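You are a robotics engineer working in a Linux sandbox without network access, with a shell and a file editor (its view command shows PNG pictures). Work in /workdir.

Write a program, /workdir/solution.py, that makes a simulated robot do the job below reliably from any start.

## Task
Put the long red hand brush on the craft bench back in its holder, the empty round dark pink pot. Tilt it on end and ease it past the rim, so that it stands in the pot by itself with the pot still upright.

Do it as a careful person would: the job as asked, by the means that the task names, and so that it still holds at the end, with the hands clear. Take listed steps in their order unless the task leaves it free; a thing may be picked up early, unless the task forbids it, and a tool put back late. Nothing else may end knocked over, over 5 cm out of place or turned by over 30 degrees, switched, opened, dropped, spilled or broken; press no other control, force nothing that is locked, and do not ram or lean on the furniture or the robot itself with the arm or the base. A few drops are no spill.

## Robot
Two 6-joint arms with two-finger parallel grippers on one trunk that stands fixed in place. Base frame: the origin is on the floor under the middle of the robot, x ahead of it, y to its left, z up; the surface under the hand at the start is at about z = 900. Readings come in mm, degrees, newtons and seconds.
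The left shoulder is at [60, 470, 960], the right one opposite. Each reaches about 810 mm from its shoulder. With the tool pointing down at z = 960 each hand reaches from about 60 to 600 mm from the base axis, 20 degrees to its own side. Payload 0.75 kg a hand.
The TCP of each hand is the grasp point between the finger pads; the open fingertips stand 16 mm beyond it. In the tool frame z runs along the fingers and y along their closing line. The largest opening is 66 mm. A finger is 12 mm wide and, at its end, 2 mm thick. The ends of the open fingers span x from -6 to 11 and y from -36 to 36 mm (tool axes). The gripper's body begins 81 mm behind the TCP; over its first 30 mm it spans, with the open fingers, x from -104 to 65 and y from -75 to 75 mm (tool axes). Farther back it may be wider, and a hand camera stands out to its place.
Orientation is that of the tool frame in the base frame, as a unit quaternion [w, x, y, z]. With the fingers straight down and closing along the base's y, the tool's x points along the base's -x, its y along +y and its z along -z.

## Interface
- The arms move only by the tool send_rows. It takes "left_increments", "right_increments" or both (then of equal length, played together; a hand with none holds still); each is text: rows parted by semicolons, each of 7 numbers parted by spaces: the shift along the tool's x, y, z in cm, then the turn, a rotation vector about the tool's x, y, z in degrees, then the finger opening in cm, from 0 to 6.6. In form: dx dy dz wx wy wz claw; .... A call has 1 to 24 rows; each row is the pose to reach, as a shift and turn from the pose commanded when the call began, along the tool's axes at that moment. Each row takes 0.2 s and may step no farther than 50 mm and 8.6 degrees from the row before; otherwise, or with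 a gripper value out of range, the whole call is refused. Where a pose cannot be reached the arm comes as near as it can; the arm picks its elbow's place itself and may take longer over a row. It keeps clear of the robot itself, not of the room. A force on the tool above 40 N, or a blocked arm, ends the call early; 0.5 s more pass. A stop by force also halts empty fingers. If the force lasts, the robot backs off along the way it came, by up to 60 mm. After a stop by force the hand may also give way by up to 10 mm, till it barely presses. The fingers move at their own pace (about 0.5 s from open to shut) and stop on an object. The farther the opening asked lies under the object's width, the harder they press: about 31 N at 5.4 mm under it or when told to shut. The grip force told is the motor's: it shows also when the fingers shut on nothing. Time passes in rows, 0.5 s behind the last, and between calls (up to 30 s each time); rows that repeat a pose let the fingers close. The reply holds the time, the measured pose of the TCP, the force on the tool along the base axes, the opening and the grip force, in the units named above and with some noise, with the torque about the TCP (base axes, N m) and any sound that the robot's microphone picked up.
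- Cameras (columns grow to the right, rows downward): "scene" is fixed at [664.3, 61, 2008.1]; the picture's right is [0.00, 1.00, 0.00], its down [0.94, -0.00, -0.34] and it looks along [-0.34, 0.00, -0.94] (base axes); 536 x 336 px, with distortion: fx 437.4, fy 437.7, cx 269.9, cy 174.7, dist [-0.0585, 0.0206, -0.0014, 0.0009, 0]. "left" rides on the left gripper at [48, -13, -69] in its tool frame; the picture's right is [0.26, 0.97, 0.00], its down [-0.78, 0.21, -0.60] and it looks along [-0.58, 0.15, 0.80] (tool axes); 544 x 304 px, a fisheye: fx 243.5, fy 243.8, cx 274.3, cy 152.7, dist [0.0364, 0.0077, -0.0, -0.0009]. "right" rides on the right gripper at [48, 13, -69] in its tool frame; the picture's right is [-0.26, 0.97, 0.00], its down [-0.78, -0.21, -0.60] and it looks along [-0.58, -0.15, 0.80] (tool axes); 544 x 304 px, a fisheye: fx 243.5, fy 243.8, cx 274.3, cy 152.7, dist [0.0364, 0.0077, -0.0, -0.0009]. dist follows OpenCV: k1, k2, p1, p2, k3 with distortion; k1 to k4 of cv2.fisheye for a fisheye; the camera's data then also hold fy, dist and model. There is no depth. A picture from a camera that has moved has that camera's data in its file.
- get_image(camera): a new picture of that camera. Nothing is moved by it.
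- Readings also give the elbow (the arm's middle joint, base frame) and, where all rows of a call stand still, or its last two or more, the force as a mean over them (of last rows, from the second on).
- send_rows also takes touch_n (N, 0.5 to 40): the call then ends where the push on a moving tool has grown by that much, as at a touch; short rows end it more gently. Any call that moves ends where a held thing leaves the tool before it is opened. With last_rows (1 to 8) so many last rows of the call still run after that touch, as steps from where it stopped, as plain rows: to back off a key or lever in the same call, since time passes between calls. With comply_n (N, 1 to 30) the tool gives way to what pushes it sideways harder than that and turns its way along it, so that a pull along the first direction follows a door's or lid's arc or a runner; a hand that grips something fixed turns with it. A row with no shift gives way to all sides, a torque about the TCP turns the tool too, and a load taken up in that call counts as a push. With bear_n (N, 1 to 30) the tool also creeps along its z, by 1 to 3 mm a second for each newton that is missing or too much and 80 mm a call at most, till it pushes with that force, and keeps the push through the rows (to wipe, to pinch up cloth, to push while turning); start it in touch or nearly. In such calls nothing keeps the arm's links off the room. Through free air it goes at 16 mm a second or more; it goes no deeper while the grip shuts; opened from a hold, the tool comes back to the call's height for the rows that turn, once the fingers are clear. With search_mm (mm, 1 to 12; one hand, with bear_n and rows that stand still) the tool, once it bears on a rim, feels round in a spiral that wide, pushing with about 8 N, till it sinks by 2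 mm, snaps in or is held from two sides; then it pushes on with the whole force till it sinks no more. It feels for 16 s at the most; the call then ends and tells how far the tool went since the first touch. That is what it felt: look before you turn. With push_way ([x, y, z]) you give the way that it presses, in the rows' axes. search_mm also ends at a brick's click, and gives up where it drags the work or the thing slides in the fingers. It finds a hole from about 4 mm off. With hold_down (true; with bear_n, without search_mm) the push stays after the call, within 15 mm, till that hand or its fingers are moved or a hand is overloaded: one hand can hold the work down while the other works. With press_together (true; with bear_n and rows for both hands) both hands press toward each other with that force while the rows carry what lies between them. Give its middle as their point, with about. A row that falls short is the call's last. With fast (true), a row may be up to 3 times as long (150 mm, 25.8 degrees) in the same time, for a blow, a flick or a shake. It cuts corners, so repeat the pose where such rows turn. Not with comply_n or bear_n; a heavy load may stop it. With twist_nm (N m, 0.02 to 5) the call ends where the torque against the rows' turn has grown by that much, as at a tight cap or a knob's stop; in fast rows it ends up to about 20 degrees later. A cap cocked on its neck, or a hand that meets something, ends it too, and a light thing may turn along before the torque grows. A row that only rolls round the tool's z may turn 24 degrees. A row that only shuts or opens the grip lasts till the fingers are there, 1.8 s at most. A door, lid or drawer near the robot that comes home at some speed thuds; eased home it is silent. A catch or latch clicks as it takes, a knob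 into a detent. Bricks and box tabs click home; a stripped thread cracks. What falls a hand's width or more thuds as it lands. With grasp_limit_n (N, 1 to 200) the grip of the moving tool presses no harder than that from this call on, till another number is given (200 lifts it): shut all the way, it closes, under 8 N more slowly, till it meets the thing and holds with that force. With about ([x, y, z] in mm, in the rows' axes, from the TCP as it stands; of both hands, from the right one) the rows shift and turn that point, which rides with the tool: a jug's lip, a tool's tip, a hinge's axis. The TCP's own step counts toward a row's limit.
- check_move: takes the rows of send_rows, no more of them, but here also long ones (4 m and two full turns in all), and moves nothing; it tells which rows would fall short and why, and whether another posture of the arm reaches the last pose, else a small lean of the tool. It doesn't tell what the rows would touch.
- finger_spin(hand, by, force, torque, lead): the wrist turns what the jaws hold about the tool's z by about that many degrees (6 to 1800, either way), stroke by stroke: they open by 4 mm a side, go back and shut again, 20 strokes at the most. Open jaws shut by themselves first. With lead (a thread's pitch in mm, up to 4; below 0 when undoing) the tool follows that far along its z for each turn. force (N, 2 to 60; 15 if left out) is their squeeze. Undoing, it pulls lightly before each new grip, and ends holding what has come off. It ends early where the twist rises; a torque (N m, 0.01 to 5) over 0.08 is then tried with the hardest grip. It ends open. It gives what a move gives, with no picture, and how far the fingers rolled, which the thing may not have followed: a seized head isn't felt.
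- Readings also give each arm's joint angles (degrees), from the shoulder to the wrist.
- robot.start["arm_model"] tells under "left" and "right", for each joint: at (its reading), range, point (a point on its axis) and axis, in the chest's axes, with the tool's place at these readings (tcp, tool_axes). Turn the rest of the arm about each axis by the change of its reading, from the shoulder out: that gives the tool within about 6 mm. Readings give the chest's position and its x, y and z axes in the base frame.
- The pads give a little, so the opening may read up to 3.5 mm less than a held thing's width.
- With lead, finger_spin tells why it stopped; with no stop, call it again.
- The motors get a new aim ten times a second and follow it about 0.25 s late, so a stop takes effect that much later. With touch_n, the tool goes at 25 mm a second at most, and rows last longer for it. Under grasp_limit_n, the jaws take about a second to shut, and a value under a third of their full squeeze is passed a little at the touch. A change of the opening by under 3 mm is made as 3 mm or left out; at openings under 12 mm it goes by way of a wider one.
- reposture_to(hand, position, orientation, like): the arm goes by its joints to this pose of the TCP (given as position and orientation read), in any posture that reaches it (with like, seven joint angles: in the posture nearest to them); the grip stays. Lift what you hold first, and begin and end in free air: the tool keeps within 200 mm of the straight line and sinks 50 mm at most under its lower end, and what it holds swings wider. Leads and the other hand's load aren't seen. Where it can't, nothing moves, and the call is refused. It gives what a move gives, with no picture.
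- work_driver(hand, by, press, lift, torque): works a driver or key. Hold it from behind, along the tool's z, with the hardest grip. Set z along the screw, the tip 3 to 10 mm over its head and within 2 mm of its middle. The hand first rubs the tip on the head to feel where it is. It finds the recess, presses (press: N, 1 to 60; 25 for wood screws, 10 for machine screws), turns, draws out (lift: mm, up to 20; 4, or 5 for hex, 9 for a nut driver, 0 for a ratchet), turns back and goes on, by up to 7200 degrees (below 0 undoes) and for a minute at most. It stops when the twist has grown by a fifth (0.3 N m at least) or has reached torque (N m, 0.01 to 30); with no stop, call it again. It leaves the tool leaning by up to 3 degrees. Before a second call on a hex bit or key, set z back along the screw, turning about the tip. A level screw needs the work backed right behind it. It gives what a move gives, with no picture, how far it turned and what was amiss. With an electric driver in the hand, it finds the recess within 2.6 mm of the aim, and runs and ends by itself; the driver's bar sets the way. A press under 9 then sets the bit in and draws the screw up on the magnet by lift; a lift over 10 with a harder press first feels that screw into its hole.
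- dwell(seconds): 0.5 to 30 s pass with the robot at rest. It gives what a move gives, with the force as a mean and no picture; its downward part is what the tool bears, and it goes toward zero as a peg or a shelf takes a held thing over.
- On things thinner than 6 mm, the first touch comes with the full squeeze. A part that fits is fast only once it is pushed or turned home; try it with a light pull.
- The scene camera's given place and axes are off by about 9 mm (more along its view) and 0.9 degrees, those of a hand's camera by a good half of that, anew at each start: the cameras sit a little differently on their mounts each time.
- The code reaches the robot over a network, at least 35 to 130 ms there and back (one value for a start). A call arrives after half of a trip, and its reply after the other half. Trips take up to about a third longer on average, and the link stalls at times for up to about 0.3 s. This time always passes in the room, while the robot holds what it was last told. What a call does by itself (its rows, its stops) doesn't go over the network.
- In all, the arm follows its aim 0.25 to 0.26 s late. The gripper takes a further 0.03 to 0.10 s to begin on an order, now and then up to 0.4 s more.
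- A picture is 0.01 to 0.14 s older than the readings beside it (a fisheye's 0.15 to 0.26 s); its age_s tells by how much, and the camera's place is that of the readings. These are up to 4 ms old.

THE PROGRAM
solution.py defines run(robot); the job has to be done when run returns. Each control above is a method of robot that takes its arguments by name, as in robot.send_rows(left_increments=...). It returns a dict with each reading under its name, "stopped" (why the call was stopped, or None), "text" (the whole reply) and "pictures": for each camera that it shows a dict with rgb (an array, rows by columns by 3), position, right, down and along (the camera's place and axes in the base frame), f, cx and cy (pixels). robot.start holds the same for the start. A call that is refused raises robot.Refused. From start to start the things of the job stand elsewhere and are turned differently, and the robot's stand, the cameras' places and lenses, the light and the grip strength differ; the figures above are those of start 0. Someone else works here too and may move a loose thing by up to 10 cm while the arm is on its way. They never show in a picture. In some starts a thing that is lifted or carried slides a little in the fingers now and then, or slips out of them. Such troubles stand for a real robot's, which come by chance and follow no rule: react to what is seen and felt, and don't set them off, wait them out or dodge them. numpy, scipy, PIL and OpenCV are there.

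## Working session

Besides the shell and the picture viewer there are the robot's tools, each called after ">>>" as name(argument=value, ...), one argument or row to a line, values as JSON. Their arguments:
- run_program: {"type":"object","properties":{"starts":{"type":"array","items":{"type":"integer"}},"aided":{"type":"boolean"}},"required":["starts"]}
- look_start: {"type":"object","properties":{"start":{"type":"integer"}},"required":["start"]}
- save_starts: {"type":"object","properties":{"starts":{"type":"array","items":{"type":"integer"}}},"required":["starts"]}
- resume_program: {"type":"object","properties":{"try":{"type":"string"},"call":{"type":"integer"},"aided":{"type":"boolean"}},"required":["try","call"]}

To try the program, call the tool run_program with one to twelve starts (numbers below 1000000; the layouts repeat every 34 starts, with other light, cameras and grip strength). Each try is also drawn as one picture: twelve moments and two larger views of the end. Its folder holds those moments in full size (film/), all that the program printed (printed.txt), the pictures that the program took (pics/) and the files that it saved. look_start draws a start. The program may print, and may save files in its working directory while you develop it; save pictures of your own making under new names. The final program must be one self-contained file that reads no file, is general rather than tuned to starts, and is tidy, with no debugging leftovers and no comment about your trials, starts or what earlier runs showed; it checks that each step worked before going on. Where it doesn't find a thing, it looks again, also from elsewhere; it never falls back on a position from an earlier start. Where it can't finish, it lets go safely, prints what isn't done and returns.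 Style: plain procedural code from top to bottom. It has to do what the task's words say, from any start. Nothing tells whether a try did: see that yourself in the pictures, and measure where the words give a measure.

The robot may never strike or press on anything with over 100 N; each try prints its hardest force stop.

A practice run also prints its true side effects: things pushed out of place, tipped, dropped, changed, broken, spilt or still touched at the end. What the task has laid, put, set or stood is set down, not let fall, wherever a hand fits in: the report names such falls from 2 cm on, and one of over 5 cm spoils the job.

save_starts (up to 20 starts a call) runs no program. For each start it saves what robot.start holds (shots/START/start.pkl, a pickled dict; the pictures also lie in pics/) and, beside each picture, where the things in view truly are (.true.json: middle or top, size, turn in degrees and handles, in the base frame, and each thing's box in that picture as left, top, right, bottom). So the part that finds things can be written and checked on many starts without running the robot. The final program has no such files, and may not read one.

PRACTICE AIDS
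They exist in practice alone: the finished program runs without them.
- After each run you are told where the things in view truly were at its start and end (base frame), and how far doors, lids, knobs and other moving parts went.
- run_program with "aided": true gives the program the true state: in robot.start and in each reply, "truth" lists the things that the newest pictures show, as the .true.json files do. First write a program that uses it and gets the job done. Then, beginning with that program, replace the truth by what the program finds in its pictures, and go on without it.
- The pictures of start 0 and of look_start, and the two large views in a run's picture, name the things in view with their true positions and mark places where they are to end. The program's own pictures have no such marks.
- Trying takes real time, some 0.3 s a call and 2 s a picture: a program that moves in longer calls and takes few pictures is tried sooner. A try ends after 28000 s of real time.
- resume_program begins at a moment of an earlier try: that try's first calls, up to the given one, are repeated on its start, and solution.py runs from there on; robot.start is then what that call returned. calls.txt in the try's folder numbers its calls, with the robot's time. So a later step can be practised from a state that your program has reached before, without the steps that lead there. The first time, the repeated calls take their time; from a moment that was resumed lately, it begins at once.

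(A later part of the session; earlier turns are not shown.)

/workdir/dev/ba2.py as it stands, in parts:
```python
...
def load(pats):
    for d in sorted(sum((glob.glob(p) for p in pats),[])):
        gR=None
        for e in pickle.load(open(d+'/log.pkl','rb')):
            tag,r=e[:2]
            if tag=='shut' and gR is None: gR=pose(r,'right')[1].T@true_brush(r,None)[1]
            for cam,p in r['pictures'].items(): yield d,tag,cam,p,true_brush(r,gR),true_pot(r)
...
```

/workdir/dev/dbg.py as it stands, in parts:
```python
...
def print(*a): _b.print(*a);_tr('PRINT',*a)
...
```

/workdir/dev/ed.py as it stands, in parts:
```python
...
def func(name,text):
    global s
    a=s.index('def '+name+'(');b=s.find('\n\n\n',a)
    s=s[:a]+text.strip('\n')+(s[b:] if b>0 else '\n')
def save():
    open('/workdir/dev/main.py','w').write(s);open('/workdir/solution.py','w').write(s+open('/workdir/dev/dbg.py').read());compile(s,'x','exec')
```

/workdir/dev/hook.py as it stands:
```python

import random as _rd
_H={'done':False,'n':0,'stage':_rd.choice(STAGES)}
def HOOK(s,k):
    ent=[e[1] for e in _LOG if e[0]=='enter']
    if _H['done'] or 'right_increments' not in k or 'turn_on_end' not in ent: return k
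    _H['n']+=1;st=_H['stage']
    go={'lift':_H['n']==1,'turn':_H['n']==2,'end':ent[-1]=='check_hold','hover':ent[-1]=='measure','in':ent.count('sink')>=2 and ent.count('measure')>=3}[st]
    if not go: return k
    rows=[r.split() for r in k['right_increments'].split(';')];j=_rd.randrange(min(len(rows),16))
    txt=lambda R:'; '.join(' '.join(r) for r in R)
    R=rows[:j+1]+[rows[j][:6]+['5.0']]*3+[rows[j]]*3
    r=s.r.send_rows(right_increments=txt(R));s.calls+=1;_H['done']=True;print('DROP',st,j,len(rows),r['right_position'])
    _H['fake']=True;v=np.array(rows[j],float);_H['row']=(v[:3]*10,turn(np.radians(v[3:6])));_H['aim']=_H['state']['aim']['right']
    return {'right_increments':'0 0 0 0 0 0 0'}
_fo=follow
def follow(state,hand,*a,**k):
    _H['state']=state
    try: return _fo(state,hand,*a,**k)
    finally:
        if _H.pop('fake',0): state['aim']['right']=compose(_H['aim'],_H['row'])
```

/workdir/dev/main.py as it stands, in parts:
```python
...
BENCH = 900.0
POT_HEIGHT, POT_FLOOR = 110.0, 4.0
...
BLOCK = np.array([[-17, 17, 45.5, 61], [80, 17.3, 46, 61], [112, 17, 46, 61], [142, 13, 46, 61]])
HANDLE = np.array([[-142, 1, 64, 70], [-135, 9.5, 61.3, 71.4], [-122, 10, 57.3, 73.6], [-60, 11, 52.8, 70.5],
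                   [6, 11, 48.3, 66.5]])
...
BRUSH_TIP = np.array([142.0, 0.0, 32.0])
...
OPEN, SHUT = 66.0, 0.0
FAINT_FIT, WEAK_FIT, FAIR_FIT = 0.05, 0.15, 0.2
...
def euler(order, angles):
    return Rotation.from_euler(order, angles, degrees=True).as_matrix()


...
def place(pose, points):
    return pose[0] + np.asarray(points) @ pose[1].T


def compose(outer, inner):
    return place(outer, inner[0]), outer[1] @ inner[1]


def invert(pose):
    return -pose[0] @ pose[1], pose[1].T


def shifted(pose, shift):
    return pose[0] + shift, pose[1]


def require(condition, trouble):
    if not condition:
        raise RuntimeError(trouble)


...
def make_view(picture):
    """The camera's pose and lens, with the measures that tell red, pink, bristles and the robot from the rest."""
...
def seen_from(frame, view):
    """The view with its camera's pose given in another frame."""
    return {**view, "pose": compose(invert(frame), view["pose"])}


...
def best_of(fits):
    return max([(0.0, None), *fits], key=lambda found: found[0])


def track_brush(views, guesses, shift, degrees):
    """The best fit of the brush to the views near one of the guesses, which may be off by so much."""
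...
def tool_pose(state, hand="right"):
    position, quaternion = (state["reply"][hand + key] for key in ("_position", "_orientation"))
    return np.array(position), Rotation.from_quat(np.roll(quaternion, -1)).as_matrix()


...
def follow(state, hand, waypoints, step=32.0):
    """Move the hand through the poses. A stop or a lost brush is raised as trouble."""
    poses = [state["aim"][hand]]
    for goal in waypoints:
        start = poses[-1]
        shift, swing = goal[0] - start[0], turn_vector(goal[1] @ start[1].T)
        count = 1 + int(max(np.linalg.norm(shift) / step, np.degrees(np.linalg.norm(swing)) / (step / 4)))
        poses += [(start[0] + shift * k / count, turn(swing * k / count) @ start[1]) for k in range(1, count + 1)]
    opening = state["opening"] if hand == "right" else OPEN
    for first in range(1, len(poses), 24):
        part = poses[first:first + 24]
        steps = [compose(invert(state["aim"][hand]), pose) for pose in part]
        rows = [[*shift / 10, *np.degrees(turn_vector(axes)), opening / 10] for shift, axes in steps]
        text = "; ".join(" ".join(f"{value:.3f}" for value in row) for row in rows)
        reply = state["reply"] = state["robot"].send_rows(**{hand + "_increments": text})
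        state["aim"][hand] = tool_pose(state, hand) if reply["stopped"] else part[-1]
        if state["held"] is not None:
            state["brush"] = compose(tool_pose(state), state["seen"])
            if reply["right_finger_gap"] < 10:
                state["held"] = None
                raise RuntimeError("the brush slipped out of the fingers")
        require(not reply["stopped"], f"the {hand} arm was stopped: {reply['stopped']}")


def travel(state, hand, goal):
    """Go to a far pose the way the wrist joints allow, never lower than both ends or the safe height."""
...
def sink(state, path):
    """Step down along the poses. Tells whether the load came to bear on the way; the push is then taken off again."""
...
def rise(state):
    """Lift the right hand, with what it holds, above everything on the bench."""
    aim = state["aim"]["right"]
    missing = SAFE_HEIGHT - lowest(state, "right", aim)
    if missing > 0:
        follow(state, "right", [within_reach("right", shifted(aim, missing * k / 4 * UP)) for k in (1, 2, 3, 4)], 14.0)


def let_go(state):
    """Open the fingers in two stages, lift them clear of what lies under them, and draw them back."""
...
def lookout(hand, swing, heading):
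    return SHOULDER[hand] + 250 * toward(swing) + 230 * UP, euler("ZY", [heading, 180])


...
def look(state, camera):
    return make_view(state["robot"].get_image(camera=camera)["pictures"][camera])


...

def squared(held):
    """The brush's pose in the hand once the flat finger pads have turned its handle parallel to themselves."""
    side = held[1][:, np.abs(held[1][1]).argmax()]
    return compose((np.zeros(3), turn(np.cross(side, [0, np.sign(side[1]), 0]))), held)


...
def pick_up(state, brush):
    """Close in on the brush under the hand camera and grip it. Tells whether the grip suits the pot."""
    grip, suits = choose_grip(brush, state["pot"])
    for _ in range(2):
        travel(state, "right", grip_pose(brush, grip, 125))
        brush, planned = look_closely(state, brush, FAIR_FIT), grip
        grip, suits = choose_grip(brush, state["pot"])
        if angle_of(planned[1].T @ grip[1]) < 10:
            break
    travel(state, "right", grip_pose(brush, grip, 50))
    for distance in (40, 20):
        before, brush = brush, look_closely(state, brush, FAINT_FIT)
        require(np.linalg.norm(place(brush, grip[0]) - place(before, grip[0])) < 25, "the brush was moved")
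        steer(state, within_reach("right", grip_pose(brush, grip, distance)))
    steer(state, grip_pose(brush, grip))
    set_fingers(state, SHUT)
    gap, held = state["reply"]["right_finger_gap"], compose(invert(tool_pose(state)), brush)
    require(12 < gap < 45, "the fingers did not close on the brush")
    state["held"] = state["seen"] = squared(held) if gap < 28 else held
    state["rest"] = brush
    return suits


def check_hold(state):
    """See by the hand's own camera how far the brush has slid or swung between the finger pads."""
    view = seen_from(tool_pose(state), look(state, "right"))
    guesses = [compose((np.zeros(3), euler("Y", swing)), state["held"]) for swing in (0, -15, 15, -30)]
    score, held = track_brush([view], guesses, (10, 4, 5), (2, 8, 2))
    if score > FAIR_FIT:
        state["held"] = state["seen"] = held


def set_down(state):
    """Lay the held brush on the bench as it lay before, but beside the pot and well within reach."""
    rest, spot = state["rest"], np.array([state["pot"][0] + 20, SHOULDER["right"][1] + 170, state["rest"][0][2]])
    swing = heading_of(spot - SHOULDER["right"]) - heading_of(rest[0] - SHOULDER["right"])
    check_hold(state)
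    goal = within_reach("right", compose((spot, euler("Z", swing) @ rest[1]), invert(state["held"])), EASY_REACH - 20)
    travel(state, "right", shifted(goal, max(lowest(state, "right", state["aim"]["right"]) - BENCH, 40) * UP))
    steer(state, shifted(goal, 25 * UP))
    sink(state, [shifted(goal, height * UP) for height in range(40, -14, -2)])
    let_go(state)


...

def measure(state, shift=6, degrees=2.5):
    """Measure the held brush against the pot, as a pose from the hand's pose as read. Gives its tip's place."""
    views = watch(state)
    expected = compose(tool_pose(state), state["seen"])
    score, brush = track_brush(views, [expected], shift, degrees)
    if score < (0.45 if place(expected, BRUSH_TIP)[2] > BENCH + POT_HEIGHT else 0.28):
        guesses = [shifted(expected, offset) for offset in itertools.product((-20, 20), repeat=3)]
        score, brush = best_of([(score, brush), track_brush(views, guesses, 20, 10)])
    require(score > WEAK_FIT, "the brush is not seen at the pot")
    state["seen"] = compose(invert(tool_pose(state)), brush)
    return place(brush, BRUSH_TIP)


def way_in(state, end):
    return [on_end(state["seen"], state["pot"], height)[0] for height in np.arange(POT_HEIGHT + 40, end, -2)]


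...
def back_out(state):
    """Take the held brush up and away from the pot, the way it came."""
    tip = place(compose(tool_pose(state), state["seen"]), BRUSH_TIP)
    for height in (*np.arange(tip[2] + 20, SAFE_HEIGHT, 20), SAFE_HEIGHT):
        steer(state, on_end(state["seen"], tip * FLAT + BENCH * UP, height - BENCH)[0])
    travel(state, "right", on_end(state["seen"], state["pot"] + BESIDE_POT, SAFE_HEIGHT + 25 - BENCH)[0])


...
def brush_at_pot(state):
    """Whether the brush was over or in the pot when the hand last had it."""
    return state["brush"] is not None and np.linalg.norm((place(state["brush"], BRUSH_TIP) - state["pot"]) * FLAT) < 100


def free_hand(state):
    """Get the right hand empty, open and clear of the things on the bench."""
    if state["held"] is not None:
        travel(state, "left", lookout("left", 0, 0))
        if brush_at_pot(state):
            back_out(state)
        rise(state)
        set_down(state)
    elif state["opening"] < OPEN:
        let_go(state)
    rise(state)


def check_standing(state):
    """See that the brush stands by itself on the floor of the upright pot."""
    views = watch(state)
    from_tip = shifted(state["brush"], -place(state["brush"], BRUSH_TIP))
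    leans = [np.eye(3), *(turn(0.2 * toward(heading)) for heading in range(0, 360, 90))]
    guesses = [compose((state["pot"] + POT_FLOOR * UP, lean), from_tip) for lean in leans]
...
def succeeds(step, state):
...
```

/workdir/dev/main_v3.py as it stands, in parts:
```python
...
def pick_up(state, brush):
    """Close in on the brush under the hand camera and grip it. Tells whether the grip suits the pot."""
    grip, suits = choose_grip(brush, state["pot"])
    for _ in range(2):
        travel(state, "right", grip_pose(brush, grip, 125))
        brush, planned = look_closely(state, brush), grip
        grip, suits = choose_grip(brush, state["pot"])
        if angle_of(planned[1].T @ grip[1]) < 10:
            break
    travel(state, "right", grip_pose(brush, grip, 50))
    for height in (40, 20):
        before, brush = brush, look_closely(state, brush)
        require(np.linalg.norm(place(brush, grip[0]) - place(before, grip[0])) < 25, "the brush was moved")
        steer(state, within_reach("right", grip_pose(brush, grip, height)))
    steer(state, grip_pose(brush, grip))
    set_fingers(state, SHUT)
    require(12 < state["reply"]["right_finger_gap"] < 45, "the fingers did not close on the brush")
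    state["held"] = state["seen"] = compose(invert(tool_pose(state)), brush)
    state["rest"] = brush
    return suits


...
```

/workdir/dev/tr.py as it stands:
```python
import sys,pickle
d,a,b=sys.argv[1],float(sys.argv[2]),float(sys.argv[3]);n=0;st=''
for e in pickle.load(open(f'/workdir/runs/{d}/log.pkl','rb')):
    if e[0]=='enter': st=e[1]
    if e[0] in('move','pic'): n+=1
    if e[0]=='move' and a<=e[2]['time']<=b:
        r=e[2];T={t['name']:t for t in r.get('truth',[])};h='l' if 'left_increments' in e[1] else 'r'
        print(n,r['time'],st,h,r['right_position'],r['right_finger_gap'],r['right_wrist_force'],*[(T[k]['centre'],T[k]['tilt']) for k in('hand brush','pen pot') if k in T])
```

>>> run_program(
  starts=[1,7,10,15,20,28,3,11,22,26],
  aided=true,
)

```text
start 1: the program ran to its end; ended at 561 s after 225 calls; force stops 0; side effects: none; picture: runs/020_start1/film.png
truly, at the start (base frame, mm): hand brush middle [376.0, -222.0, 939.0], turned 3.0 degrees; pen pot middle [400.0, 100.0, 955.0], turned -180.0 degrees; paint dauber middle [380.0, 300.0, 955.0], turned 180.0 degrees; wedding card middle [585.0, 380.0, 900.0], turned -89.0 degrees; lecture notes middle [610.0, 575.0, 903.0], turned -90.0 degrees
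truly, at the end (base frame, mm): hand brush middle [515.0, 210.0, 930.0], turned -96.0 degrees; pen pot middle [393.0, 86.0, 955.0], turned -153.0 degrees; paint dauber middle [380.0, 300.0, 955.0], turned 180.0 degrees; wedding card middle [590.0, 399.0, 901.0], turned -101.0 degrees; parcel label middle [600.0, -430.0, 900.0], turned -90.0 degrees; lecture notes middle [610.0, 575.0, 903.0], turned -90.0 degrees; invoice card middle [600.0, -260.0, 900.0], turned -90.0 degrees
truly, parts that move: stamp drawer slides from 0 (shut) to 396 (open) mm: 0 at the start, 0 to 0 on the way, 0 at the end; embossing mill bed slides from 0 (shut) to 220 (open) mm: 0 at the start, 0 to 0 on the way, 0 at the end
DROP hover 0 5 [384.0, 78.7, 1206.9]
Trouble: the brush slipped out of the fingers
Trouble: the brush is not seen standing in the pot
Trouble: the brush is not seen standing in the pot
Trouble: the brush lies out of reach
Trouble: the brush is not seen standing in the pot
Trouble: the brush is not seen standing in the pot
Trouble: the brush lies out of reach
Trouble: the brush is not seen standing in the pot
Trouble: the brush is not seen standing in the pot
Trouble: the brush lies out of reach
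Trouble: the brush is not seen standing in the pot
Trouble: the brush is not seen standing in the pot
Trouble: the brush lies out of reach
Trouble: the brush is not seen standing in the pot
Trouble: the brush is not seen standing in the pot
Trouble: the brush lies out of reach
Trouble: the brush is not seen standing in the pot
Trouble: the brush is not seen standing in the pot
Trouble: the brush lies out of reach
Trouble: the brush is not seen standing in the pot
Trouble: the brush is not seen standing in the pot
Trouble: the brush lies out of reach
Trouble: the brush is not seen standing in the pot
Trouble: the brush is not seen standing in the pot
Not done: the brush does not stand in the pot.

start 7: the program ran to its end; ended at 181 s after 117 calls; force stops 0; side effects: none; picture: runs/020_start7/film.png
truly, at the start (base frame, mm): hand brush middle [409.0, -201.0, 939.0], turned -154.0 degrees; pen pot middle [400.0, 150.0, 955.0], turned 180.0 degrees; paint dauber middle [380.0, 350.0, 955.0], turned 180.0 degrees; wedding card middle [585.0, 430.0, 900.0], turned -89.0 degrees
truly, at the end (base frame, mm): hand brush middle [392.0, 146.0, 1046.0], turned -138.0 degrees; pen pot middle [400.0, 150.0, 955.0], turned -180.0 degrees; paint dauber middle [380.0, 350.0, 955.0], turned 180.0 degrees; wedding card middle [585.0, 430.0, 900.0], turned -89.0 degrees; blunt green pencil middle [593.0, 32.0, 903.0], turned -90.0 degrees; blunt yellow pencil middle [593.0, 62.0, 903.0], turned -90.0 degrees; lecture notes middle [610.0, 625.0, 903.0], turned -90.0 degrees
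truly, parts that move: stamp drawer slides from 0 (shut) to 396 (open) mm: 0 at the start, 0 to 0 on the way, 0 at the end; shavings tray slides from 0 (shut) to 70 (open) mm: 0 at the start, 0 to 0 on the way, 0 at the end; sharpener crank turns from 0 (shut) to 360 (open) degrees: 0 at the start, 0 to 0 on the way, 0 at the end; embossing mill crank turns from 0 (shut) to 720 (open) degrees: 0 at the start, 0 to 0 on the way, 0 at the end; embossing mill bed slides from 0 (shut) to 220 (open) mm: 0 at the start, 0 to 0 on the way, 0 at the end
DROP lift 11 12 [409.4, -209.8, 1132.1]
Trouble: the brush slipped out of the fingers
Done: the brush stands in the pot.

start 10: the program ran to its end; ended at 182 s after 121 calls; force stops 0; side effects: none; picture: runs/020_start10/film.png
truly, at the start (base frame, mm): hand brush middle [409.0, -134.0, 939.0], turned 39.0 degrees; pen pot middle [450.0, 100.0, 955.0], turned 180.0 degrees; paint dauber middle [430.0, 300.0, 955.0], turned 180.0 degrees
truly, at the end (base frame, mm): hand brush middle [447.0, 115.0, 1046.0], turned 137.0 degrees; pen pot middle [450.0, 101.0, 955.0], turned -180.0 degrees; paint dauber middle [430.0, 300.0, 955.0], turned 180.0 degrees; blunt yellow pencil middle [643.0, 12.0, 903.0], turned -90.0 degrees; blunt green pencil middle [642.0, -18.0, 903.0], turned -90.0 degrees; wedding card middle [635.0, 380.0, 900.0], turned -89.0 degrees
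truly, parts that move: stamp drawer slides from 0 (shut) to 396 (open) mm: 0 at the start, 0 to 0 on the way, 0 at the end; embossing mill bed slides from 0 (shut) to 220 (open) mm: 0 at the start, 0 to 0 on the way, 0 at the end; shavings tray slides from 0 (shut) to 70 (open) mm: 0 at the start, 0 to 0 on the way, 0 at the end
DROP turn 4 24 [437.4, -183.0, 1113.2]
Trouble: the brush slipped out of the fingers
Done: the brush stands in the pot.

start 15: the program ran to its end; ended at 168 s after 111 calls; force stops 0; side effects: none; picture: runs/020_start15/film.png
truly, at the start (base frame, mm): hand brush middle [365.0, -247.0, 939.0], turned -3.0 degrees; pen pot middle [400.0, 150.0, 955.0], turned 180.0 degrees; paint dauber middle [380.0, 350.0, 955.0], turned 180.0 degrees; wedding card middle [585.0, 430.0, 900.0], turned -89.0 degrees; invoice card middle [600.0, -210.0, 900.0], turned -90.0 degrees
truly, at the end (base frame, mm): hand brush middle [408.0, 155.0, 1046.0], turned 52.0 degrees; pen pot middle [400.0, 150.0, 955.0], turned -180.0 degrees; paint dauber middle [380.0, 350.0, 955.0], turned 180.0 degrees; blunt yellow pencil middle [593.0, 62.0, 903.0], turned -90.0 degrees; blunt green pencil middle [593.0, 32.0, 903.0], turned -90.0 degrees; wedding card middle [585.0, 430.0, 900.0], turned -89.0 degrees; lecture notes middle [610.0, 625.0, 903.0], turned -90.0 degrees
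truly, parts that move: stamp drawer slides from 0 (shut) to 396 (open) mm: 0 at the start, 0 to 0 on the way, 0 at the end; sharpener crank turns from 0 (shut) to 360 (open) degrees: 0 at the start, 0 to 0 on the way, 0 at the end; embossing mill bed slides from 0 (shut) to 220 (open) mm: 0 at the start, 0 to 0 on the way, 0 at the end; embossing mill crank turns from 0 (shut) to 720 (open) degrees: 0 at the start, 0 to 0 on the way, 0 at the end
DROP turn 0 24 [370.5, -251.7, 1121.2]
Trouble: the brush slipped out of the fingers
Done: the brush stands in the pot.

start 20: the program ran to its end; ended at 138 s after 78 calls; force stops 0; side effects: none; picture: runs/020_start20/film.png
truly, at the start (base frame, mm): hand brush middle [356.0, -167.0, 939.0], turned 95.0 degrees; pen pot middle [450.0, 100.0, 955.0], turned 180.0 degrees; paint dauber middle [430.0, 300.0, 955.0], turned 180.0 degrees
truly, at the end (base frame, mm): hand brush middle [441.0, 91.0, 1046.0], turned -149.0 degrees; pen pot middle [449.0, 98.0, 955.0], turned -179.0 degrees; paint dauber middle [430.0, 300.0, 955.0], turned 180.0 degrees; wedding card middle [635.0, 380.0, 900.0], turned -89.0 degrees
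truly, parts that move: stamp drawer slides from 0 (shut) to 396 (open) mm: 0 at the start, 0 to 0 on the way, 0 at the end; embossing mill bed slides from 0 (shut) to 220 (open) mm: 0 at the start, 0 to 0 on the way, 0 at the end
DROP hover 4 5 [428.9, 96.0, 1160.4]
Done: the brush stands in the pot.

start 28: the program ran to its end; ended at 492 s after 283 calls; force stops 0; side effects: pen pot was pushed out of place; parcel label was pushed out of place; picture: runs/020_start28/film.png
truly, at the start (base frame, mm): hand brush middle [404.0, -167.0, 939.0], turned -99.0 degrees; pen pot middle [450.0, 50.0, 955.0], turned 180.0 degrees; paint dauber middle [430.0, 250.0, 955.0], turned 180.0 degrees
truly, at the end (base frame, mm): hand brush middle [481.0, -63.0, 1046.0], turned 26.0 degrees; pen pot middle [470.0, -62.0, 955.0], turned -179.0 degrees; paint dauber middle [430.0, 250.0, 955.0], turned 180.0 degrees; blunt green pencil middle [642.0, -68.0, 903.0], turned -90.0 degrees; blunt yellow pencil middle [642.0, -38.0, 903.0], turned -90.0 degrees; invoice card middle [652.0, -308.0, 900.0], turned -90.0 degrees
truly, parts that move: stamp drawer slides from 0 (shut) to 396 (open) mm: 0 at the start, 0 to 0 on the way, 0 at the end; embossing mill bed slides from 0 (shut) to 220 (open) mm: 0 at the start, 0 to 0 on the way, 0 at the end; sharpener crank turns from 0 (shut) to 360 (open) degrees: 0 at the start, 0 to 0 on the way, 0 at the end; embossing mill crank turns from 0 (shut) to 720 (open) degrees: 0 at the start, 0 to 0 on the way, 0 at the end; shavings tray slides from 0 (shut) to 70 (open) mm: 0 at the start, 0 to 0 on the way, 0 at the end
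DROP turn 13 24 [471.1, -241.5, 1145.3]
Trouble: the brush slipped out of the fingers
Trouble: the right arm was stopped: stopped in row 1 (right hand): the held thing left the tool; the commanded pose is now the measured one
Trouble: the brush slipped out of the fingers
Trouble: the brush slipped out of the fingers
Trouble: the brush slipped out of the fingers
Done: the brush stands in the pot.

start 3: the program ran to its end; ended at 229 s after 123 calls; force stops 0; side effects: none; picture: runs/020_start3/film.png
truly, at the start (base frame, mm): hand brush middle [447.0, -234.0, 939.0], turned 30.0 degrees; pen pot middle [450.0, 100.0, 955.0], turned 180.0 degrees; paint dauber middle [430.0, 300.0, 955.0], turned 180.0 degrees
truly, at the end (base frame, mm): hand brush middle [468.0, -71.0, 1042.0], turned -156.0 degrees; pen pot middle [450.0, 100.0, 955.0], turned 180.0 degrees; paint dauber middle [430.0, 300.0, 955.0], turned 180.0 degrees; wedding card middle [635.0, 380.0, 900.0], turned -89.0 degrees
truly, parts that move: stamp drawer slides from 0 (shut) to 396 (open) mm: 0 at the start, 0 to 0 on the way, 0 at the end; shavings tray slides from 0 (shut) to 70 (open) mm: 0 at the start, 0 to 0 on the way, 0 at the end
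DROP end 2 4 [434.7, -85.8, 1197.4]
Trouble: the brush slipped out of the fingers
Trouble: the brush was not found on the bench
Trouble: the brush was not found on the bench
Trouble: the brush was not found on the bench
Trouble: the brush was not found on the bench
Trouble: the brush was not found on the bench
Trouble: the brush was not found on the bench
Trouble: the brush was not found on the bench
Not done: the brush does not stand in the pot.

start 11: the program ran to its end; ended at 198 s after 130 calls; force stops 0; side effects: none; picture: runs/020_start11/film.png
truly, at the start (base frame, mm): hand brush middle [465.0, -249.0, 939.0], turned -7.0 degrees; pen pot middle [450.0, 100.0, 955.0], turned 180.0 degrees; paint dauber middle [430.0, 300.0, 955.0], turned 180.0 degrees
truly, at the end (base frame, mm): hand brush middle [459.0, 106.0, 1046.0], turned 32.0 degrees; pen pot middle [450.0, 100.0, 955.0], turned 180.0 degrees; paint dauber middle [430.0, 300.0, 955.0], turned 180.0 degrees; blunt yellow pencil middle [643.0, 12.0, 903.0], turned -90.0 degrees; blunt green pencil middle [642.0, -18.0, 903.0], turned -90.0 degrees; wedding card middle [635.0, 380.0, 900.0], turned -89.0 degrees
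truly, parts that move: stamp drawer slides from 0 (shut) to 396 (open) mm: 0 at the start, 0 to 0 on the way, 0 at the end; shavings tray slides from 0 (shut) to 70 (open) mm: 0 at the start, 0 to 0 on the way, 0 at the end; embossing mill bed slides from 0 (shut) to 220 (open) mm: 0 at the start, 0 to 0 on the way, 0 at the end; embossing mill crank turns from 0 (shut) to 720 (open) degrees: 0 at the start, 0 to 0 on the way, 0 at the end; sharpener crank turns from 0 (shut) to 360 (open) degrees: 0 at the start, 0 to 0 on the way, 0 at the end
DROP lift 0 12 [461.1, -244.1, 990.9]
Trouble: the brush slipped out of the fingers
Done: the brush stands in the pot.

start 22: the program ran to its end; ended at 650 s after 294 calls; force stops 0; side effects: pen pot was pushed out of place; picture: runs/020_start22/film.png
truly, at the start (base frame, mm): hand brush middle [440.0, -272.0, 939.0], turned -165.0 degrees; pen pot middle [450.0, 100.0, 955.0], turned 180.0 degrees; paint dauber middle [430.0, 300.0, 955.0], turned 180.0 degrees
truly, at the end (base frame, mm): hand brush middle [413.0, -360.0, 1046.0], turned 166.0 degrees; pen pot middle [425.0, -354.0, 955.0], turned -146.0 degrees; paint dauber middle [430.0, 300.0, 955.0], turned 180.0 degrees
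truly, parts that move: stamp drawer slides from 0 (shut) to 396 (open) mm: 0 at the start, 0 to 0 on the way, 0 at the end; embossing mill bed slides from 0 (shut) to 220 (open) mm: 0 at the start, 0 to 0 on the way, 0 at the end
DROP hover 3 5 [433.1, 90.3, 1190.7]
Trouble: the right hand did not get to its place
Trouble: the right hand did not get to its place
Trouble: the brush slipped out of the fingers
Trouble: the brush was not found on the bench
Trouble: the brush is not seen standing in the pot
Trouble: the brush is not seen standing in the pot
Trouble: the brush was not found on the bench
Trouble: the brush is not seen standing in the pot
Trouble: the brush is not seen standing in the pot
Trouble: the brush was not found on the bench
Trouble: the brush is not seen standing in the pot
Trouble: the brush is not seen standing in the pot
Trouble: the brush was not found on the bench
Trouble: the brush is not seen standing in the pot
Trouble: the brush is not seen standing in the pot
Trouble: the brush was not found on the bench
Trouble: the brush is not seen standing in the pot
Trouble: the brush is not seen standing in the pot
Trouble: the brush was not found on the bench
Trouble: the brush is not seen standing in the pot
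Trouble: the brush is not seen standing in the pot
Trouble: the brush was not found on the bench
Trouble: the brush is not seen standing in the pot
Trouble: the brush is not seen standing in the pot
Not done: the brush does not stand in the pot.

start 26: the program ran to its end; ended at 235 s after 123 calls; force stops 0; side effects: none; picture: runs/020_start26/film.png
truly, at the start (base frame, mm): hand brush middle [421.0, -75.0, 939.0], turned 114.0 degrees; pen pot middle [450.0, 150.0, 955.0], turned -180.0 degrees; paint dauber middle [430.0, 350.0, 955.0], turned 180.0 degrees; box of staples middle [455.0, -660.0, 831.0], turned -89.0 degrees; box of staples middle [455.0, -660.0, 789.0], turned -91.0 degrees; parcel label middle [650.0, -380.0, 900.0], turned -90.0 degrees
truly, at the end (base frame, mm): hand brush middle [451.0, -50.0, 1042.0], turned -150.0 degrees; pen pot middle [450.0, 150.0, 955.0], turned -180.0 degrees; paint dauber middle [430.0, 350.0, 955.0], turned 180.0 degrees; wedding card middle [635.0, 430.0, 900.0], turned -89.0 degrees
truly, parts that move: stamp drawer slides from 0 (shut) to 396 (open) mm: 0 at the start, 0 to 0 on the way, 0 at the end; embossing mill bed slides from 0 (shut) to 220 (open) mm: 0 at the start, 0 to 0 on the way, 0 at the end; shavings tray slides from 0 (shut) to 70 (open) mm: 0 at the start, 0 to 0 on the way, 0 at the end
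DROP end 2 4 [418.1, -45.2, 1193.1]
Trouble: the brush slipped out of the fingers
Trouble: the brush lies out of reach
Trouble: the brush lies out of reach
Trouble: the brush lies out of reach
Trouble: the brush lies out of reach
Trouble: the brush lies out of reach
Trouble: the brush lies out of reach
Trouble: the brush lies out of reach
Not done: the brush does not stand in the pot.
```

```bash
cd /workdir; grep -E 'PRINT|< (search|sink|measure)|track|> (meas|check_h|back|set_d|free)' runs/020_start22/trace.txt | sed -n 6,40p | cut -c1-110; python dev/tr.py 020_start22 58 150 | grep ' r ' | awk '{$9="";$10="";$11="";print}' | cut -c1-130 | awk 'NR%2==1'
```

```text
  36.1 > check_hold
  36.1 < track_brush  0.35 [4, 6, 50][-179, -3, -177]
  41.6 > measure
  52.8 < track_brush  0.52 [492, 89, 1206][-124, 88, 28]
  52.8 < measure  [462.1, 70.7, 1065.3]
  52.8 PRINT DROP hover 3 5 [433.1, 90.3, 1190.7]
  60.8 PRINT Trouble: the right hand did not get to its place
  60.8 > free_hand
  65.6 > back_out
  70.4 PRINT Trouble: the right hand did not get to its place
  70.4 > free_hand
  71.3 > back_out
  77.1 > set_down
  77.1 > check_hold
  77.1 < track_brush  0.03 [-2, 4, 48][-178, 6, -177]
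  85.2 PRINT Trouble: the brush slipped out of the fingers
  85.2 > free_hand
 108.3 < search  [425, -352, 893][0, 0, 0]
 136.0 PRINT Trouble: the brush was not found on the bench
 136.0 > free_hand
 150.7 < track_brush  0.00 [559, -343, 850][-168, -12, -1]
 159.1 PRINT Trouble: the brush is not seen standing in the pot
 168.8 < track_brush  0.00 [556, -369, 851][-167, -15, 0]
 177.2 PRINT Trouble: the brush is not seen standing in the pot
 189.1 < search  [424, -350, 892][0, 0, -1]
 216.1 PRINT Trouble: the brush was not found on the bench
 216.1 > free_hand
 231.1 < track_brush  0.00 [559, -340, 849][-167, -14, -1]
 239.7 PRINT Trouble: the brush is not seen standing in the pot
 249.2 < track_brush  0.00 [558, -342, 851][-168, -15, 1]
 257.5 PRINT Trouble: the brush is not seen standing in the pot
 269.4 < search  [422, -352, 895][0, 0, 0]
 295.3 PRINT Trouble: the brush was not found on the bench
 295.3 > free_hand
 310.0 < track_brush  0.00 [559, -342, 850][-168, -13, 0]
28 58.7 measure r [431.5, 91.9, 1190.5] 16.4    ([438.0, 99.0, 1047.0], 90) ([446.0, 102.0, 955.0], 0)
30 60.8 measure r [430.8, 90.9, 1190.3] 16.4    ([438.0, 98.0, 1047.0], 91) ([446.0, 102.0, 955.0], 0)
33 68.0 back_out r [434.3, 96.8, 1190.4] 16.4    ([440.0, 100.0, 1046.0], 89) ([446.0, 102.0, 955.0], 0)
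35 70.4 back_out r [437.0, 96.6, 1193.3] 16.4    ([445.0, 98.0, 1049.0], 90) ([446.0, 102.0, 955.0], 0)
38 73.5 back_out r [436.7, 96.2, 1202.7] 16.4    ([446.0, 101.0, 1059.0], 91) ([446.0, 102.0, 955.0], 0)
40 75.1 back_out r [435.4, 92.9, 1212.3] 16.4    ([445.0, 99.0, 1068.0], 92) ([446.0, 102.0, 955.0], 0)
43 83.8 check_hold r [457.5, -299.2, 1160.8] 14.3    ([436.0, -334.0, 1044.0], 81) ([425.0, -354.0, 955.0], 0)
45 87.1 let_go r [465.6, -298.7, 1126.4] 10.1    ([432.0, -362.0, 1044.0], 82) ([425.0, -354.0, 955.0], 0)
47 92.8 let_go r [396.3, -329.3, 1210.8] 65.8    ([414.0, -360.0, 1046.0], 90) ([425.0, -354.0, 955.0], 0)
52 101.2 search r [286.8, -578.4, 1187.5] 65.8    ([413.0, -360.0, 1046.0], 90) ([425.0, -354.0, 955.0], 0)
58 108.3 search r [295.3, -405.8, 1191.7] 65.8    ([413.0, -360.0, 1046.0], 90) ([425.0, -354.0, 955.0], 0)
66 128.6 search r [199.4, -268.7, 1190.8] 65.8    ([413.0, -360.0, 1046.0], 90) ([425.0, -354.0, 955.0], 0)
```

```bash
cd /workdir; grep -E 'PRINT|choose|< (search|sink|measure)|> (turn_on|back|set_d)' runs/020_start28/trace.txt | cut -c1-110; python - <<'E'
import pickle,numpy as np
last=None;st=''
for e in pickle.load(open('/workdir/runs/020_start28/log.pkl','rb')):
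    if e[0]=='enter': st=e[1]
    if e[0]=='move':
        T={t['name']:t for t in e[2]['truth']}
        if 'pen pot' in T:
            c=np.array(T['pen pot']['centre'])
            if last is not None and np.linalg.norm(c-last)>2: print(e[2]['time'],st,e[2]['right_position'],e[2]['right_finger_gap'],c,T['hand brush']['centre'],T['hand brush']['tilt'],T['hand brush']['yaw'])
            last=c
E
```

```text
   0.8 < search  [459, 62, 903][0, 1, 1]
   0.8 < search  [418, -176, 912][-101, -1, 2]
   0.8 < choose_grip  [3, 0, 53][180, 0, 180] True
  12.0 < choose_grip  [3, 0, 53][180, 0, 180] True
  35.8 > turn_on_end
  38.8 PRINT DROP turn 13 24 [471.1, -241.5, 1145.3]
  44.9 PRINT Trouble: the brush slipped out of the fingers
  53.6 < search  [459, 63, 903][0, 1, 1]
  64.7 < search  [576, -480, 970][-43, 0, 180]
  64.7 < choose_grip  [3, 0, 50][180, 0, 180] True
  73.2 < choose_grip  [3, 0, 50][180, 0, 180] True
  98.0 > turn_on_end
 128.6 < measure  [455.4, 57.0, 1055.4]
 146.5 < measure  [452.3, 38.2, 1029.7]
 164.1 < measure  [441.7, 48.1, 1035.2]
 180.8 < measure  [448.1, 45.1, 1029.3]
 193.9 < sink  True
 204.7 < measure  [447.3, 38.8, 1038.0]
 221.4 < measure  [446.8, 47.8, 1029.9]
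 230.5 PRINT Trouble: the right arm was stopped: stopped in row 1 (right hand): the held thing left the tool; 
 234.2 > back_out
 245.1 > set_down
 251.3 PRINT Trouble: the brush slipped out of the fingers
 260.2 < search  [481, -51, 903][0, 0, 1]
 260.2 < search  [592, -319, 971][18, 0, 180]
 260.2 < choose_grip  [3, 0, 50][180, 3, 180] True
 268.1 < choose_grip  [3, 0, 50][180, 0, 180] True
 292.1 > turn_on_end
 294.5 PRINT Trouble: the brush slipped out of the fingers
 301.5 < search  [481, -51, 903][0, 0, 1]
 301.5 < search  [580, -325, 970][22, 0, 180]
 301.5 < choose_grip  [3, 0, 50][180, 0, 180] True
 306.7 < choose_grip  [3, 0, 50][180, 0, 180] True
 331.6 > turn_on_end
 334.4 PRINT Trouble: the brush slipped out of the fingers
 341.1 < search  [481, -51, 903][0, 0, 1]
 341.1 < search  [564, -326, 971][23, 0, 180]
 341.1 < choose_grip  [3, 0, 50][180, 0, 180] True
 346.7 < choose_grip  [3, 0, 50][180, 0, 180] True
 371.0 > turn_on_end
 397.2 < measure  [485.8, -65.2, 1057.3]
 412.2 < measure  [464.1, -71.0, 1039.6]
 427.0 < measure  [465.1, -70.0, 1031.9]
 440.0 < sink  False
 447.8 < measure  [467.8, -75.3, 976.6]
 460.3 < sink  True
 468.0 < measure  [468.9, -73.2, 911.1]
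 492.4 PRINT Done: the brush stands in the pot.
230.5 sink [455.4, 49.7, 1187.9] 21.6 [450.  54. 955.] [455.0, 51.0, 1047.0] 89 109.0
236.4 back_out [456.6, 49.1, 1207.4] 21.8 [451.  57. 955.] [455.0, 54.0, 1064.0] 89 109.0
245.1 back_out [460.7, -136.7, 1253.7] 21.6 [450. -99. 955.] [459.0, -130.0, 1109.0] 89 96.0
251.3 check_hold [494.8, -253.3, 1215.3] 0.0 [470. -62. 955.] [584.0, -324.0, 930.0] 177 16.0
```

```bash
cd /workdir; python dev/tr.py 020_start28 283 295 | cut -c1-125; python dev/tr.py 020_start28 324 335 | cut -c1-125;python dev/tr.py 020_start28 90 231 | grep ' r ' | cut -c1-125 | awk 'NR%3==1'; python - <<'E'
import pickle,glob,numpy as np
g=[]
for d in sorted(glob.glob('/workdir/runs/01[2-9]_*')+glob.glob('/workdir/runs/02*')):
    try: L=pickle.load(open(d+'/log.pkl','rb'))
    except Exception: continue
    f=[e[2]['right_grip_force'] for e in L if e[0]=='move' and 12<e[2]['right_finger_gap']<38]
    if f: g.append('%s:%d%s'%(d[14:].replace('_start','s'),np.median(f),'*'*(open(d+'/trace.txt').read().count('slipped')-('DROP' in open(d+'/trace.txt').read()))))
print(*g)
E
```

```text
152 283.6 pick_up r [558.8, -334.4, 947.8] 65.8 [-24.4, -6.9, -3.3] ([584.0, -324.0, 930.0], 177) ([470.0, -62.0, 955.0], 0)
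153 284.4 pick_up r [562.2, -332.4, 943.6] 65.8 [-23.6, -6.8, -3.6] ([584.0, -324.0, 930.0], 177) ([470.0, -62.0, 955.0], 0)
154 285.8 pick_up r [583.5, -325.1, 925.2] 65.8 [-27.9, -8.0, -5.5] ([584.0, -324.0, 930.0], 177) ([470.0, -62.0, 955.0], 0)
155 286.7 pick_up r [582.5, -325.1, 924.8] 65.8 [-18.9, -5.7, -2.5] ([584.0, -324.0, 930.0], 177) ([470.0, -62.0, 955.0], 0)
156 288.1 pick_up r [582.2, -324.8, 924.7] 36.4 [-3.5, -1.6, 3.0] ([584.0, -324.0, 931.0], 177) ([470.0, -62.0, 955.0], 0)
157 289.5 pick_up r [581.1, -325.0, 943.2] 36.1 [-26.9, -8.8, -10.1] ([585.0, -324.0, 948.0], 169) ([470.0, -62.0, 955.0], 0)
158 290.4 pick_up r [581.5, -324.7, 951.4] 35.8 [-30.9, -8.7, -10.1] ([586.0, -324.0, 956.0], 166) ([470.0, -62.0, 955.0], 0)
159 291.3 pick_up r [584.1, -323.5, 949.6] 35.8 [12.3, 4.5, 5.0] ([589.0, -323.0, 954.0], 167) ([470.0, -62.0, 955.0], 0)
160 292.1 pick_up r [583.8, -324.2, 948.5] 35.8 [11.6, 3.7, 2.7] ([588.0, -324.0, 953.0], 167) ([470.0, -62.0, 955.0], 0)
161 294.5 turn_on_end r [563.1, -330.2, 1005.7] 0.0 [17.4, 4.0, 7.9] ([573.0, -329.0, 931.0], 177) ([470.0, -62.0, 955.0], 0)
181 325.3 pick_up r [568.1, -333.1, 924.9] 65.8 [-26.3, -8.0, -4.2] ([573.0, -329.0, 931.0], 177) ([470.0, -62.0, 955.0], 0)
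182 326.1 pick_up r [570.8, -329.5, 924.5] 65.8 [-24.5, -7.0, -3.7] ([573.0, -329.0, 931.0], 177) ([470.0, -62.0, 955.0], 0)
183 327.6 pick_up r [570.9, -329.4, 924.4] 36.4 [-8.3, -2.3, 1.6] ([573.0, -329.0, 931.0], 177) ([470.0, -62.0, 955.0], 0)
184 329.0 pick_up r [570.4, -329.4, 942.0] 35.8 [-16.3, -5.3, -7.5] ([574.0, -328.0, 947.0], 170) ([470.0, -62.0, 955.0], 0)
185 329.8 pick_up r [569.9, -329.4, 943.4] 35.8 [1.6, -0.8, -3.8] ([574.0, -328.0, 949.0], 169) ([470.0, -62.0, 955.0], 0)
186 330.7 pick_up r [571.3, -329.1, 946.5] 35.8 [-4.3, -0.7, -6.4] ([575.0, -328.0, 951.0], 168) ([470.0, -62.0, 955.0], 0)
187 331.6 pick_up r [571.4, -329.0, 946.8] 35.8 [-3.3, -1.2, -8.4] ([576.0, -328.0, 952.0], 168) ([470.0, -62.0, 955.0], 0)
188 334.4 turn_on_end r [553.7, -334.0, 1040.3] 0.0 [6.8, 2.0, 4.9] ([558.0, -330.0, 931.0], 177) ([470.0, -62.0, 955.0], 0)
50 90.2 pick_up r [550.6, -469.6, 947.7] 66.1 [-10.7, -0.3, -2.1] ([566.0, -482.0, 931.0], 177) ([450.0, 50.0, 955.0], 0)
53 93.9 pick_up r [567.3, -481.2, 926.9] 36.1 [-24.8, 0.8, 0.0] ([568.0, -481.0, 931.0], 177) ([450.0, 50.0, 955.0], 0)
56 97.2 pick_up r [567.9, -481.3, 947.0] 35.8 [-7.8, -0.1, -11.1] ([569.0, -483.0, 951.0], 171) ([450.0, 50.0, 955.0], 0)
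59 106.5 turn_on_end r [544.3, -380.9, 1144.9] 35.8 [18.6, 10.6, 2.9] ([540.0, -388.0, 1135.0], 115) ([450.0, 50.0, 955.0], 0
63 117.5 check_hold r [469.6, 66.3, 1215.5] 35.8 [-12.5, -24.5, -12.0] ([473.0, 58.0, 1192.0], 91) ([450.0, 50.0, 955.0], 0)
71 137.5 measure r [465.6, 37.1, 1196.8] 35.8 [7.7, 13.8, -2.8] ([469.0, 29.0, 1168.0], 88) ([450.0, 50.0, 955.0], 0)
79 154.1 measure r [456.4, 42.9, 1217.7] 35.8 [-1.3, -5.8, 0.2] ([460.0, 36.0, 1189.0], 88) ([450.0, 50.0, 955.0], 0)
87 170.0 measure r [461.7, 45.7, 1201.3] 35.8 [2.5, 8.0, 4.4] ([465.0, 37.0, 1172.0], 89) ([450.0, 50.0, 955.0], 0)
90 172.5 measure r [463.2, 45.3, 1194.5] 35.8 [6.4, 13.5, -2.1] ([467.0, 37.0, 1166.0], 90) ([450.0, 50.0, 955.0], 0)
98 188.5 sink r [458.8, 41.1, 1172.2] 35.8 [12.4, 23.8, -0.6] ([463.0, 32.0, 1143.0], 89) ([450.0, 50.0, 955.0], 0)
101 191.0 sink r [458.5, 41.7, 1164.7] 35.8 [9.5, 16.6, 0.3] ([464.0, 32.0, 1135.0], 88) ([450.0, 50.0, 955.0], 0)
104 193.9 sink r [460.3, 38.9, 1162.8] 35.8 [4.7, 9.6, -3.5] ([465.0, 29.0, 1133.0], 88) ([450.0, 50.0, 955.0], 0)
112 210.7 measure r [458.8, 40.7, 1211.6] 35.8 [1.9, 2.3, -0.5] ([463.0, 34.0, 1182.0], 87) ([450.0, 50.0, 955.0], 0)
115 213.2 measure r [460.3, 41.0, 1206.1] 35.8 [0.3, 2.6, 4.1] ([464.0, 34.0, 1177.0], 88) ([450.0, 50.0, 955.0], 0)
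123 230.5 sink r [455.4, 49.7, 1187.9] 21.6 [1.3, 2.9, 2.5] ([455.0, 51.0, 1047.0], 89) ([450.0, 54.0, 955.0], 0)
012s40:32 012s41:32 012s42:32 012s43:27 012s44:33 012s45:32 012s46:21 012s47:30 012s48:29 012s49:32 012s50:28 012s51:33 013s52:32 013s53:31 013s54:33 013s55:23 013s56:32 013s57:23 013s58:33 013s59:23 013s60:27 013s61:32 013s62:32 013s63:33 014s0:31 014s1:27 014s12:25 014s17:32* 014s18:30 014s21:33 014s5:32 014s6:25 014s7:24 014s9:25 015s1:27 015s10:32 015s13:33 015s15:32 015s2:33* 015s20:32 015s24:25 015s28:21 015s4:33 015s7:23** 017s0:30 017s1:28 017s2:28 017s3:28 017s4:33 017s5:33 017s6:26 017s7:24 017s8:20 017s9:25 018s13:33 018s2:32* 018s33:21 018s5:32 018s6:25 018s8:19 019s13:32 019s2:32 019s20:33 019s30:32 019s33:22** 019s6:25 020s1:27 020s10:32 020s11:28 020s15:32 020s20:32 020s22:33 020s26:33 020s28:21*** 020s3:29 020s7:24
```

```bash
cd /workdir; python - <<'E'
import sys;sys.path.insert(0,'dev');from ed import *
rep('''A stop or a lost brush is raised as trouble."""''','''A stop, or a brush that slides off its grip, is raised as trouble."""''')
rep('''        reply = state["reply"] = state["robot"].send_rows(**{hand + "_increments": text})
''','''        gap = state["reply"]["right_finger_gap"]
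        reply = state["reply"] = state["robot"].send_rows(**{hand + "_increments": text})
''')
rep('''                raise RuntimeError("the brush slipped out of the fingers")
''','''                raise RuntimeError("the brush slipped out of the fingers")
            require(reply["right_finger_gap"] > gap - 6, "the brush slid till the fingers caught its handle")
''')
func('check_hold','''
def check_hold(state):
    """See by the hand's own camera how far the brush has slid or swung between the finger pads."""
    view, held = seen_from(tool_pose(state), look(state, "right")), state["held"]
    guesses = [compose((np.zeros(3), euler("Y", swing)), held) for swing in (0, -15, 15, -30)]
    if grips_handle(state):
        guesses += [shifted(held, slide * held[1][:, 0]) for slide in (35, 70, 105, 135)]
    score, held = track_brush([view], guesses, (10, 4, 5), (2, 8, 2))
    if score > FAIR_FIT:
        state["held"] = state["seen"] = held
''')
rep('''def squared(held):''','''def grips_handle(state):
    return state["reply"]["right_finger_gap"] < BLOCK[0, 1] + HANDLE[-1, 1]


def squared(held):''')
rep('''    gap, held = state["reply"]["right_finger_gap"], compose(invert(tool_pose(state)), brush)
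    require(12 < gap < 45, "the fingers did not close on the brush")
    state["held"] = state["seen"] = squared(held) if gap < 28 else held
''','''    require(12 < state["reply"]["right_finger_gap"] < 45, "the fingers did not close on the brush")
    held = compose(invert(tool_pose(state)), brush)
    state["held"] = state["seen"] = squared(held) if grips_handle(state) else held
''')
rep('''def measure(state, shift=6''','''def held_tip(state):
    return place(compose(tool_pose(state), state["seen"]), BRUSH_TIP)


def measure(state, shift=6''')
rep('''    tip = place(compose(tool_pose(state), state["seen"]), BRUSH_TIP)
    for height''','''    tip = held_tip(state)
    for height''')
rep('if place(expected, BRUSH_TIP)[2] >','if held_tip(state)[2] >')
rep('''    return place(brush, BRUSH_TIP)
''','''    return held_tip(state)
''')
func('free_hand','''
def free_hand(state):
    """Get the right hand empty, open and clear of the things on the bench. A brush that is in the pot stays there."""
    if state["held"] is not None and brush_at_pot(state):
        check_hold(state)
        if held_tip(state)[2] < BENCH + POT_HEIGHT - 20 and succeeds(seat, state):
            let_go(state)
    if state["held"] is not None:
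        travel(state, "left", lookout("left", 0, 0))
        check_hold(state)
        if brush_at_pot(state):
            back_out(state)
        rise(state)
        set_down(state)
    elif state["opening"] < OPEN:
        let_go(state)
    rise(state)
''')
save()
E
cd dev; cat > t5.py <<'E'
import os;os.environ['OMP_NUM_THREADS']=os.environ['OPENBLAS_NUM_THREADS']='1'
from acc import *
for d in sorted(glob.glob('/workdir/runs/01[4589]_*')+glob.glob('/workdir/runs/020_*')):
    L=pickle.load(open(d+'/log.pkl','rb'));P={e[2]:e[3] for e in L if e[0]=='pic'};st=''
    for e in L:
        if e[0]=='enter': st=e[1]
        if e[0]=='move': r=e[2]
        if e[0]=='track_brush' and st=='check_hold' and r['right_finger_gap']<28:
            (i,p),=e[2];v={**make_view(P[i]['pictures']['right']),'pose':p};h=e[4][0][0]
            s,f=track_brush([v],[shifted(h,k*h[1][:,0]) for k in(35,70,105,135)],(10,4,5),(2,8,2))
            b=[t for t in r['truth'] if t['name']=='hand brush']
            print(d[14:],'old %.2f x%d'%(e[3][0],invert(e[3][1] or h)[0][0]),'slid %.2f x%d'%(s,invert(f or h)[0][0]),'true dist',b and round(np.linalg.norm(np.array(b[0]['centre'])-r['right_position'])),r['right_finger_gap'])
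E
python t5.py
```

```text
014_start12 old 0.37 x-38 slid 0.15 x-67 true dist 62 21.5
014_start17 old 0.20 x-33 slid 0.34 x-92 true dist 72 21.6
015_start13 old 0.39 x-35 slid 0.38 x-75 true dist 54 21.4
015_start4 old 0.50 x-33 slid 0.26 x-54 true dist 63 21.6
015_start4 old 0.27 x-26 slid 0.13 x-64 true dist 43 21.6
015_start7 old 0.35 x-29 slid 0.18 x-46 true dist 35 24.0
015_start7 old 0.30 x-30 slid 0.18 x-59 true dist 41 22.7
015_start7 old 0.05 x-42 slid 0.05 x-66 true dist 53 21.6
018_start13 old 0.06 x-96 slid 0.08 x-131 true dist 117 19.1
018_start13 old 0.35 x-35 slid 0.26 x-66 true dist 53 21.4
018_start2 old 0.23 x-30 slid 0.13 x-73 true dist 39 21.5
018_start2 old 0.41 x-28 slid 0.19 x-56 true dist 46 21.5
018_start6 old 0.28 x-35 slid 0.30 x-78 true dist 52 21.4
019_start13 old 0.53 x-42 slid 0.55 x-72 true dist 52 20.9
019_start13 old 0.36 x-28 slid 0.25 x-66 true dist 39 21.4
019_start2 old 0.15 x-40 slid 0.12 x-70 true dist 42 21.5
019_start20 old 0.47 x-34 slid 0.45 x-49 true dist 53 21.4
019_start30 old 0.39 x-36 slid 0.23 x-56 true dist 55 21.4
019_start33 old 0.39 x-37 slid 0.18 x-69 true dist 50 21.6
019_start33 old 0.38 x-37 slid 0.31 x-81 true dist 48 21.6
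019_start33 old 0.48 x-38 slid 0.17 x-69 true dist 54 21.6
019_start33 old 0.49 x-39 slid 0.44 x-71 true dist 53 21.6
019_start33 old 0.32 x-35 slid 0.20 x-66 true dist 49 21.6
019_start33 old 0.34 x-35 slid 0.33 x-72 true dist 47 21.6
019_start33 old 0.32 x-37 slid 0.10 x-64 true dist 53 21.8
020_start10 old 0.04 x-30 slid 0.01 x-58 true dist 46 21.4
020_start22 old 0.03 x2 slid 0.18 x-145 true dist 144 16.1
020_start28 old 0.05 x-26 slid 0.81 x-134 true dist 145 21.6
```

```bash
cd /workdir; python - <<'E'
import sys;sys.path.insert(0,'dev');from ed import *
func('check_hold','''
def check_hold(state):
    """See by the hand's own camera how far the brush has slid or swung between the finger pads."""
    views, held = [seen_from(tool_pose(state), look(state, "right"))], state["held"]
    play = (10, 4, 5), (2, 8, 2)
    swung = [compose((np.zeros(3), euler("Y", swing)), held) for swing in (0, -15, 15, -30)]
    score, found = track_brush(views, swung, *play)
    if score < FAIR_FIT and grips_handle(state):
        slid = [shifted(held, slide * held[1][:, 0]) for slide in (35, 70, 105, 135)]
        score, found = best_of([(score, found), track_brush(views, slid, *play)])
    if score > WEAK_FIT:
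        state["held"], state["seen"] = found, compose(state["seen"], compose(invert(held), found))
''')
rep('''for height in range(40, -14, -2)])
    let_go(state)
''','''for height in range(40, -14, -2)])
''')
rep('''        set_down(state)
        rise(state)
    raise''','''        set_down(state)
        let_go(state)
        rise(state)
    raise''')
func('free_hand','''
def unload(state):
    """Bring the held brush to rest: on the pot's floor if it is in the pot already, else on the bench."""
    travel(state, "left", lookout("left", 0, 0))
    check_hold(state)
    tip = held_tip(state) - state["pot"]
    if np.hypot(*tip[:2]) < 40 and tip[2] < POT_HEIGHT - 30 and sink(state, way_in(state, -40)):
        return
    if brush_at_pot(state):
        back_out(state)
    rise(state)
    set_down(state)


def free_hand(state):
    """Get the right hand empty, open and clear of the things on the bench."""
    if state["held"] is not None:
        unload(state)
    if state["opening"] < OPEN:
        let_go(state)
    rise(state)
''')
save()
E
sed -i "s/R=rows\[:j+1\]+\[rows\[j\]\[:6\]+\['5.0'\]\]\*3+\[rows\[j\]\]\*3/R=rows[:j+1]+[rows[j][:6]+['5.0']]*3+[rows[j]]*3/" dev/hook.py
sed -i "s/'hover':ent\[-1\]=='measure'/'hover':ent[-1]=='measure','rim':ent[-1]=='sink'/" dev/hook.py
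(cat dev/main.py dev/dbg.py; echo "STAGES=['hover','rim','rim','in']"; cat dev/hook.py) > solution.py; awk 'length>120' dev/main.py
```

```text
(no output)
```

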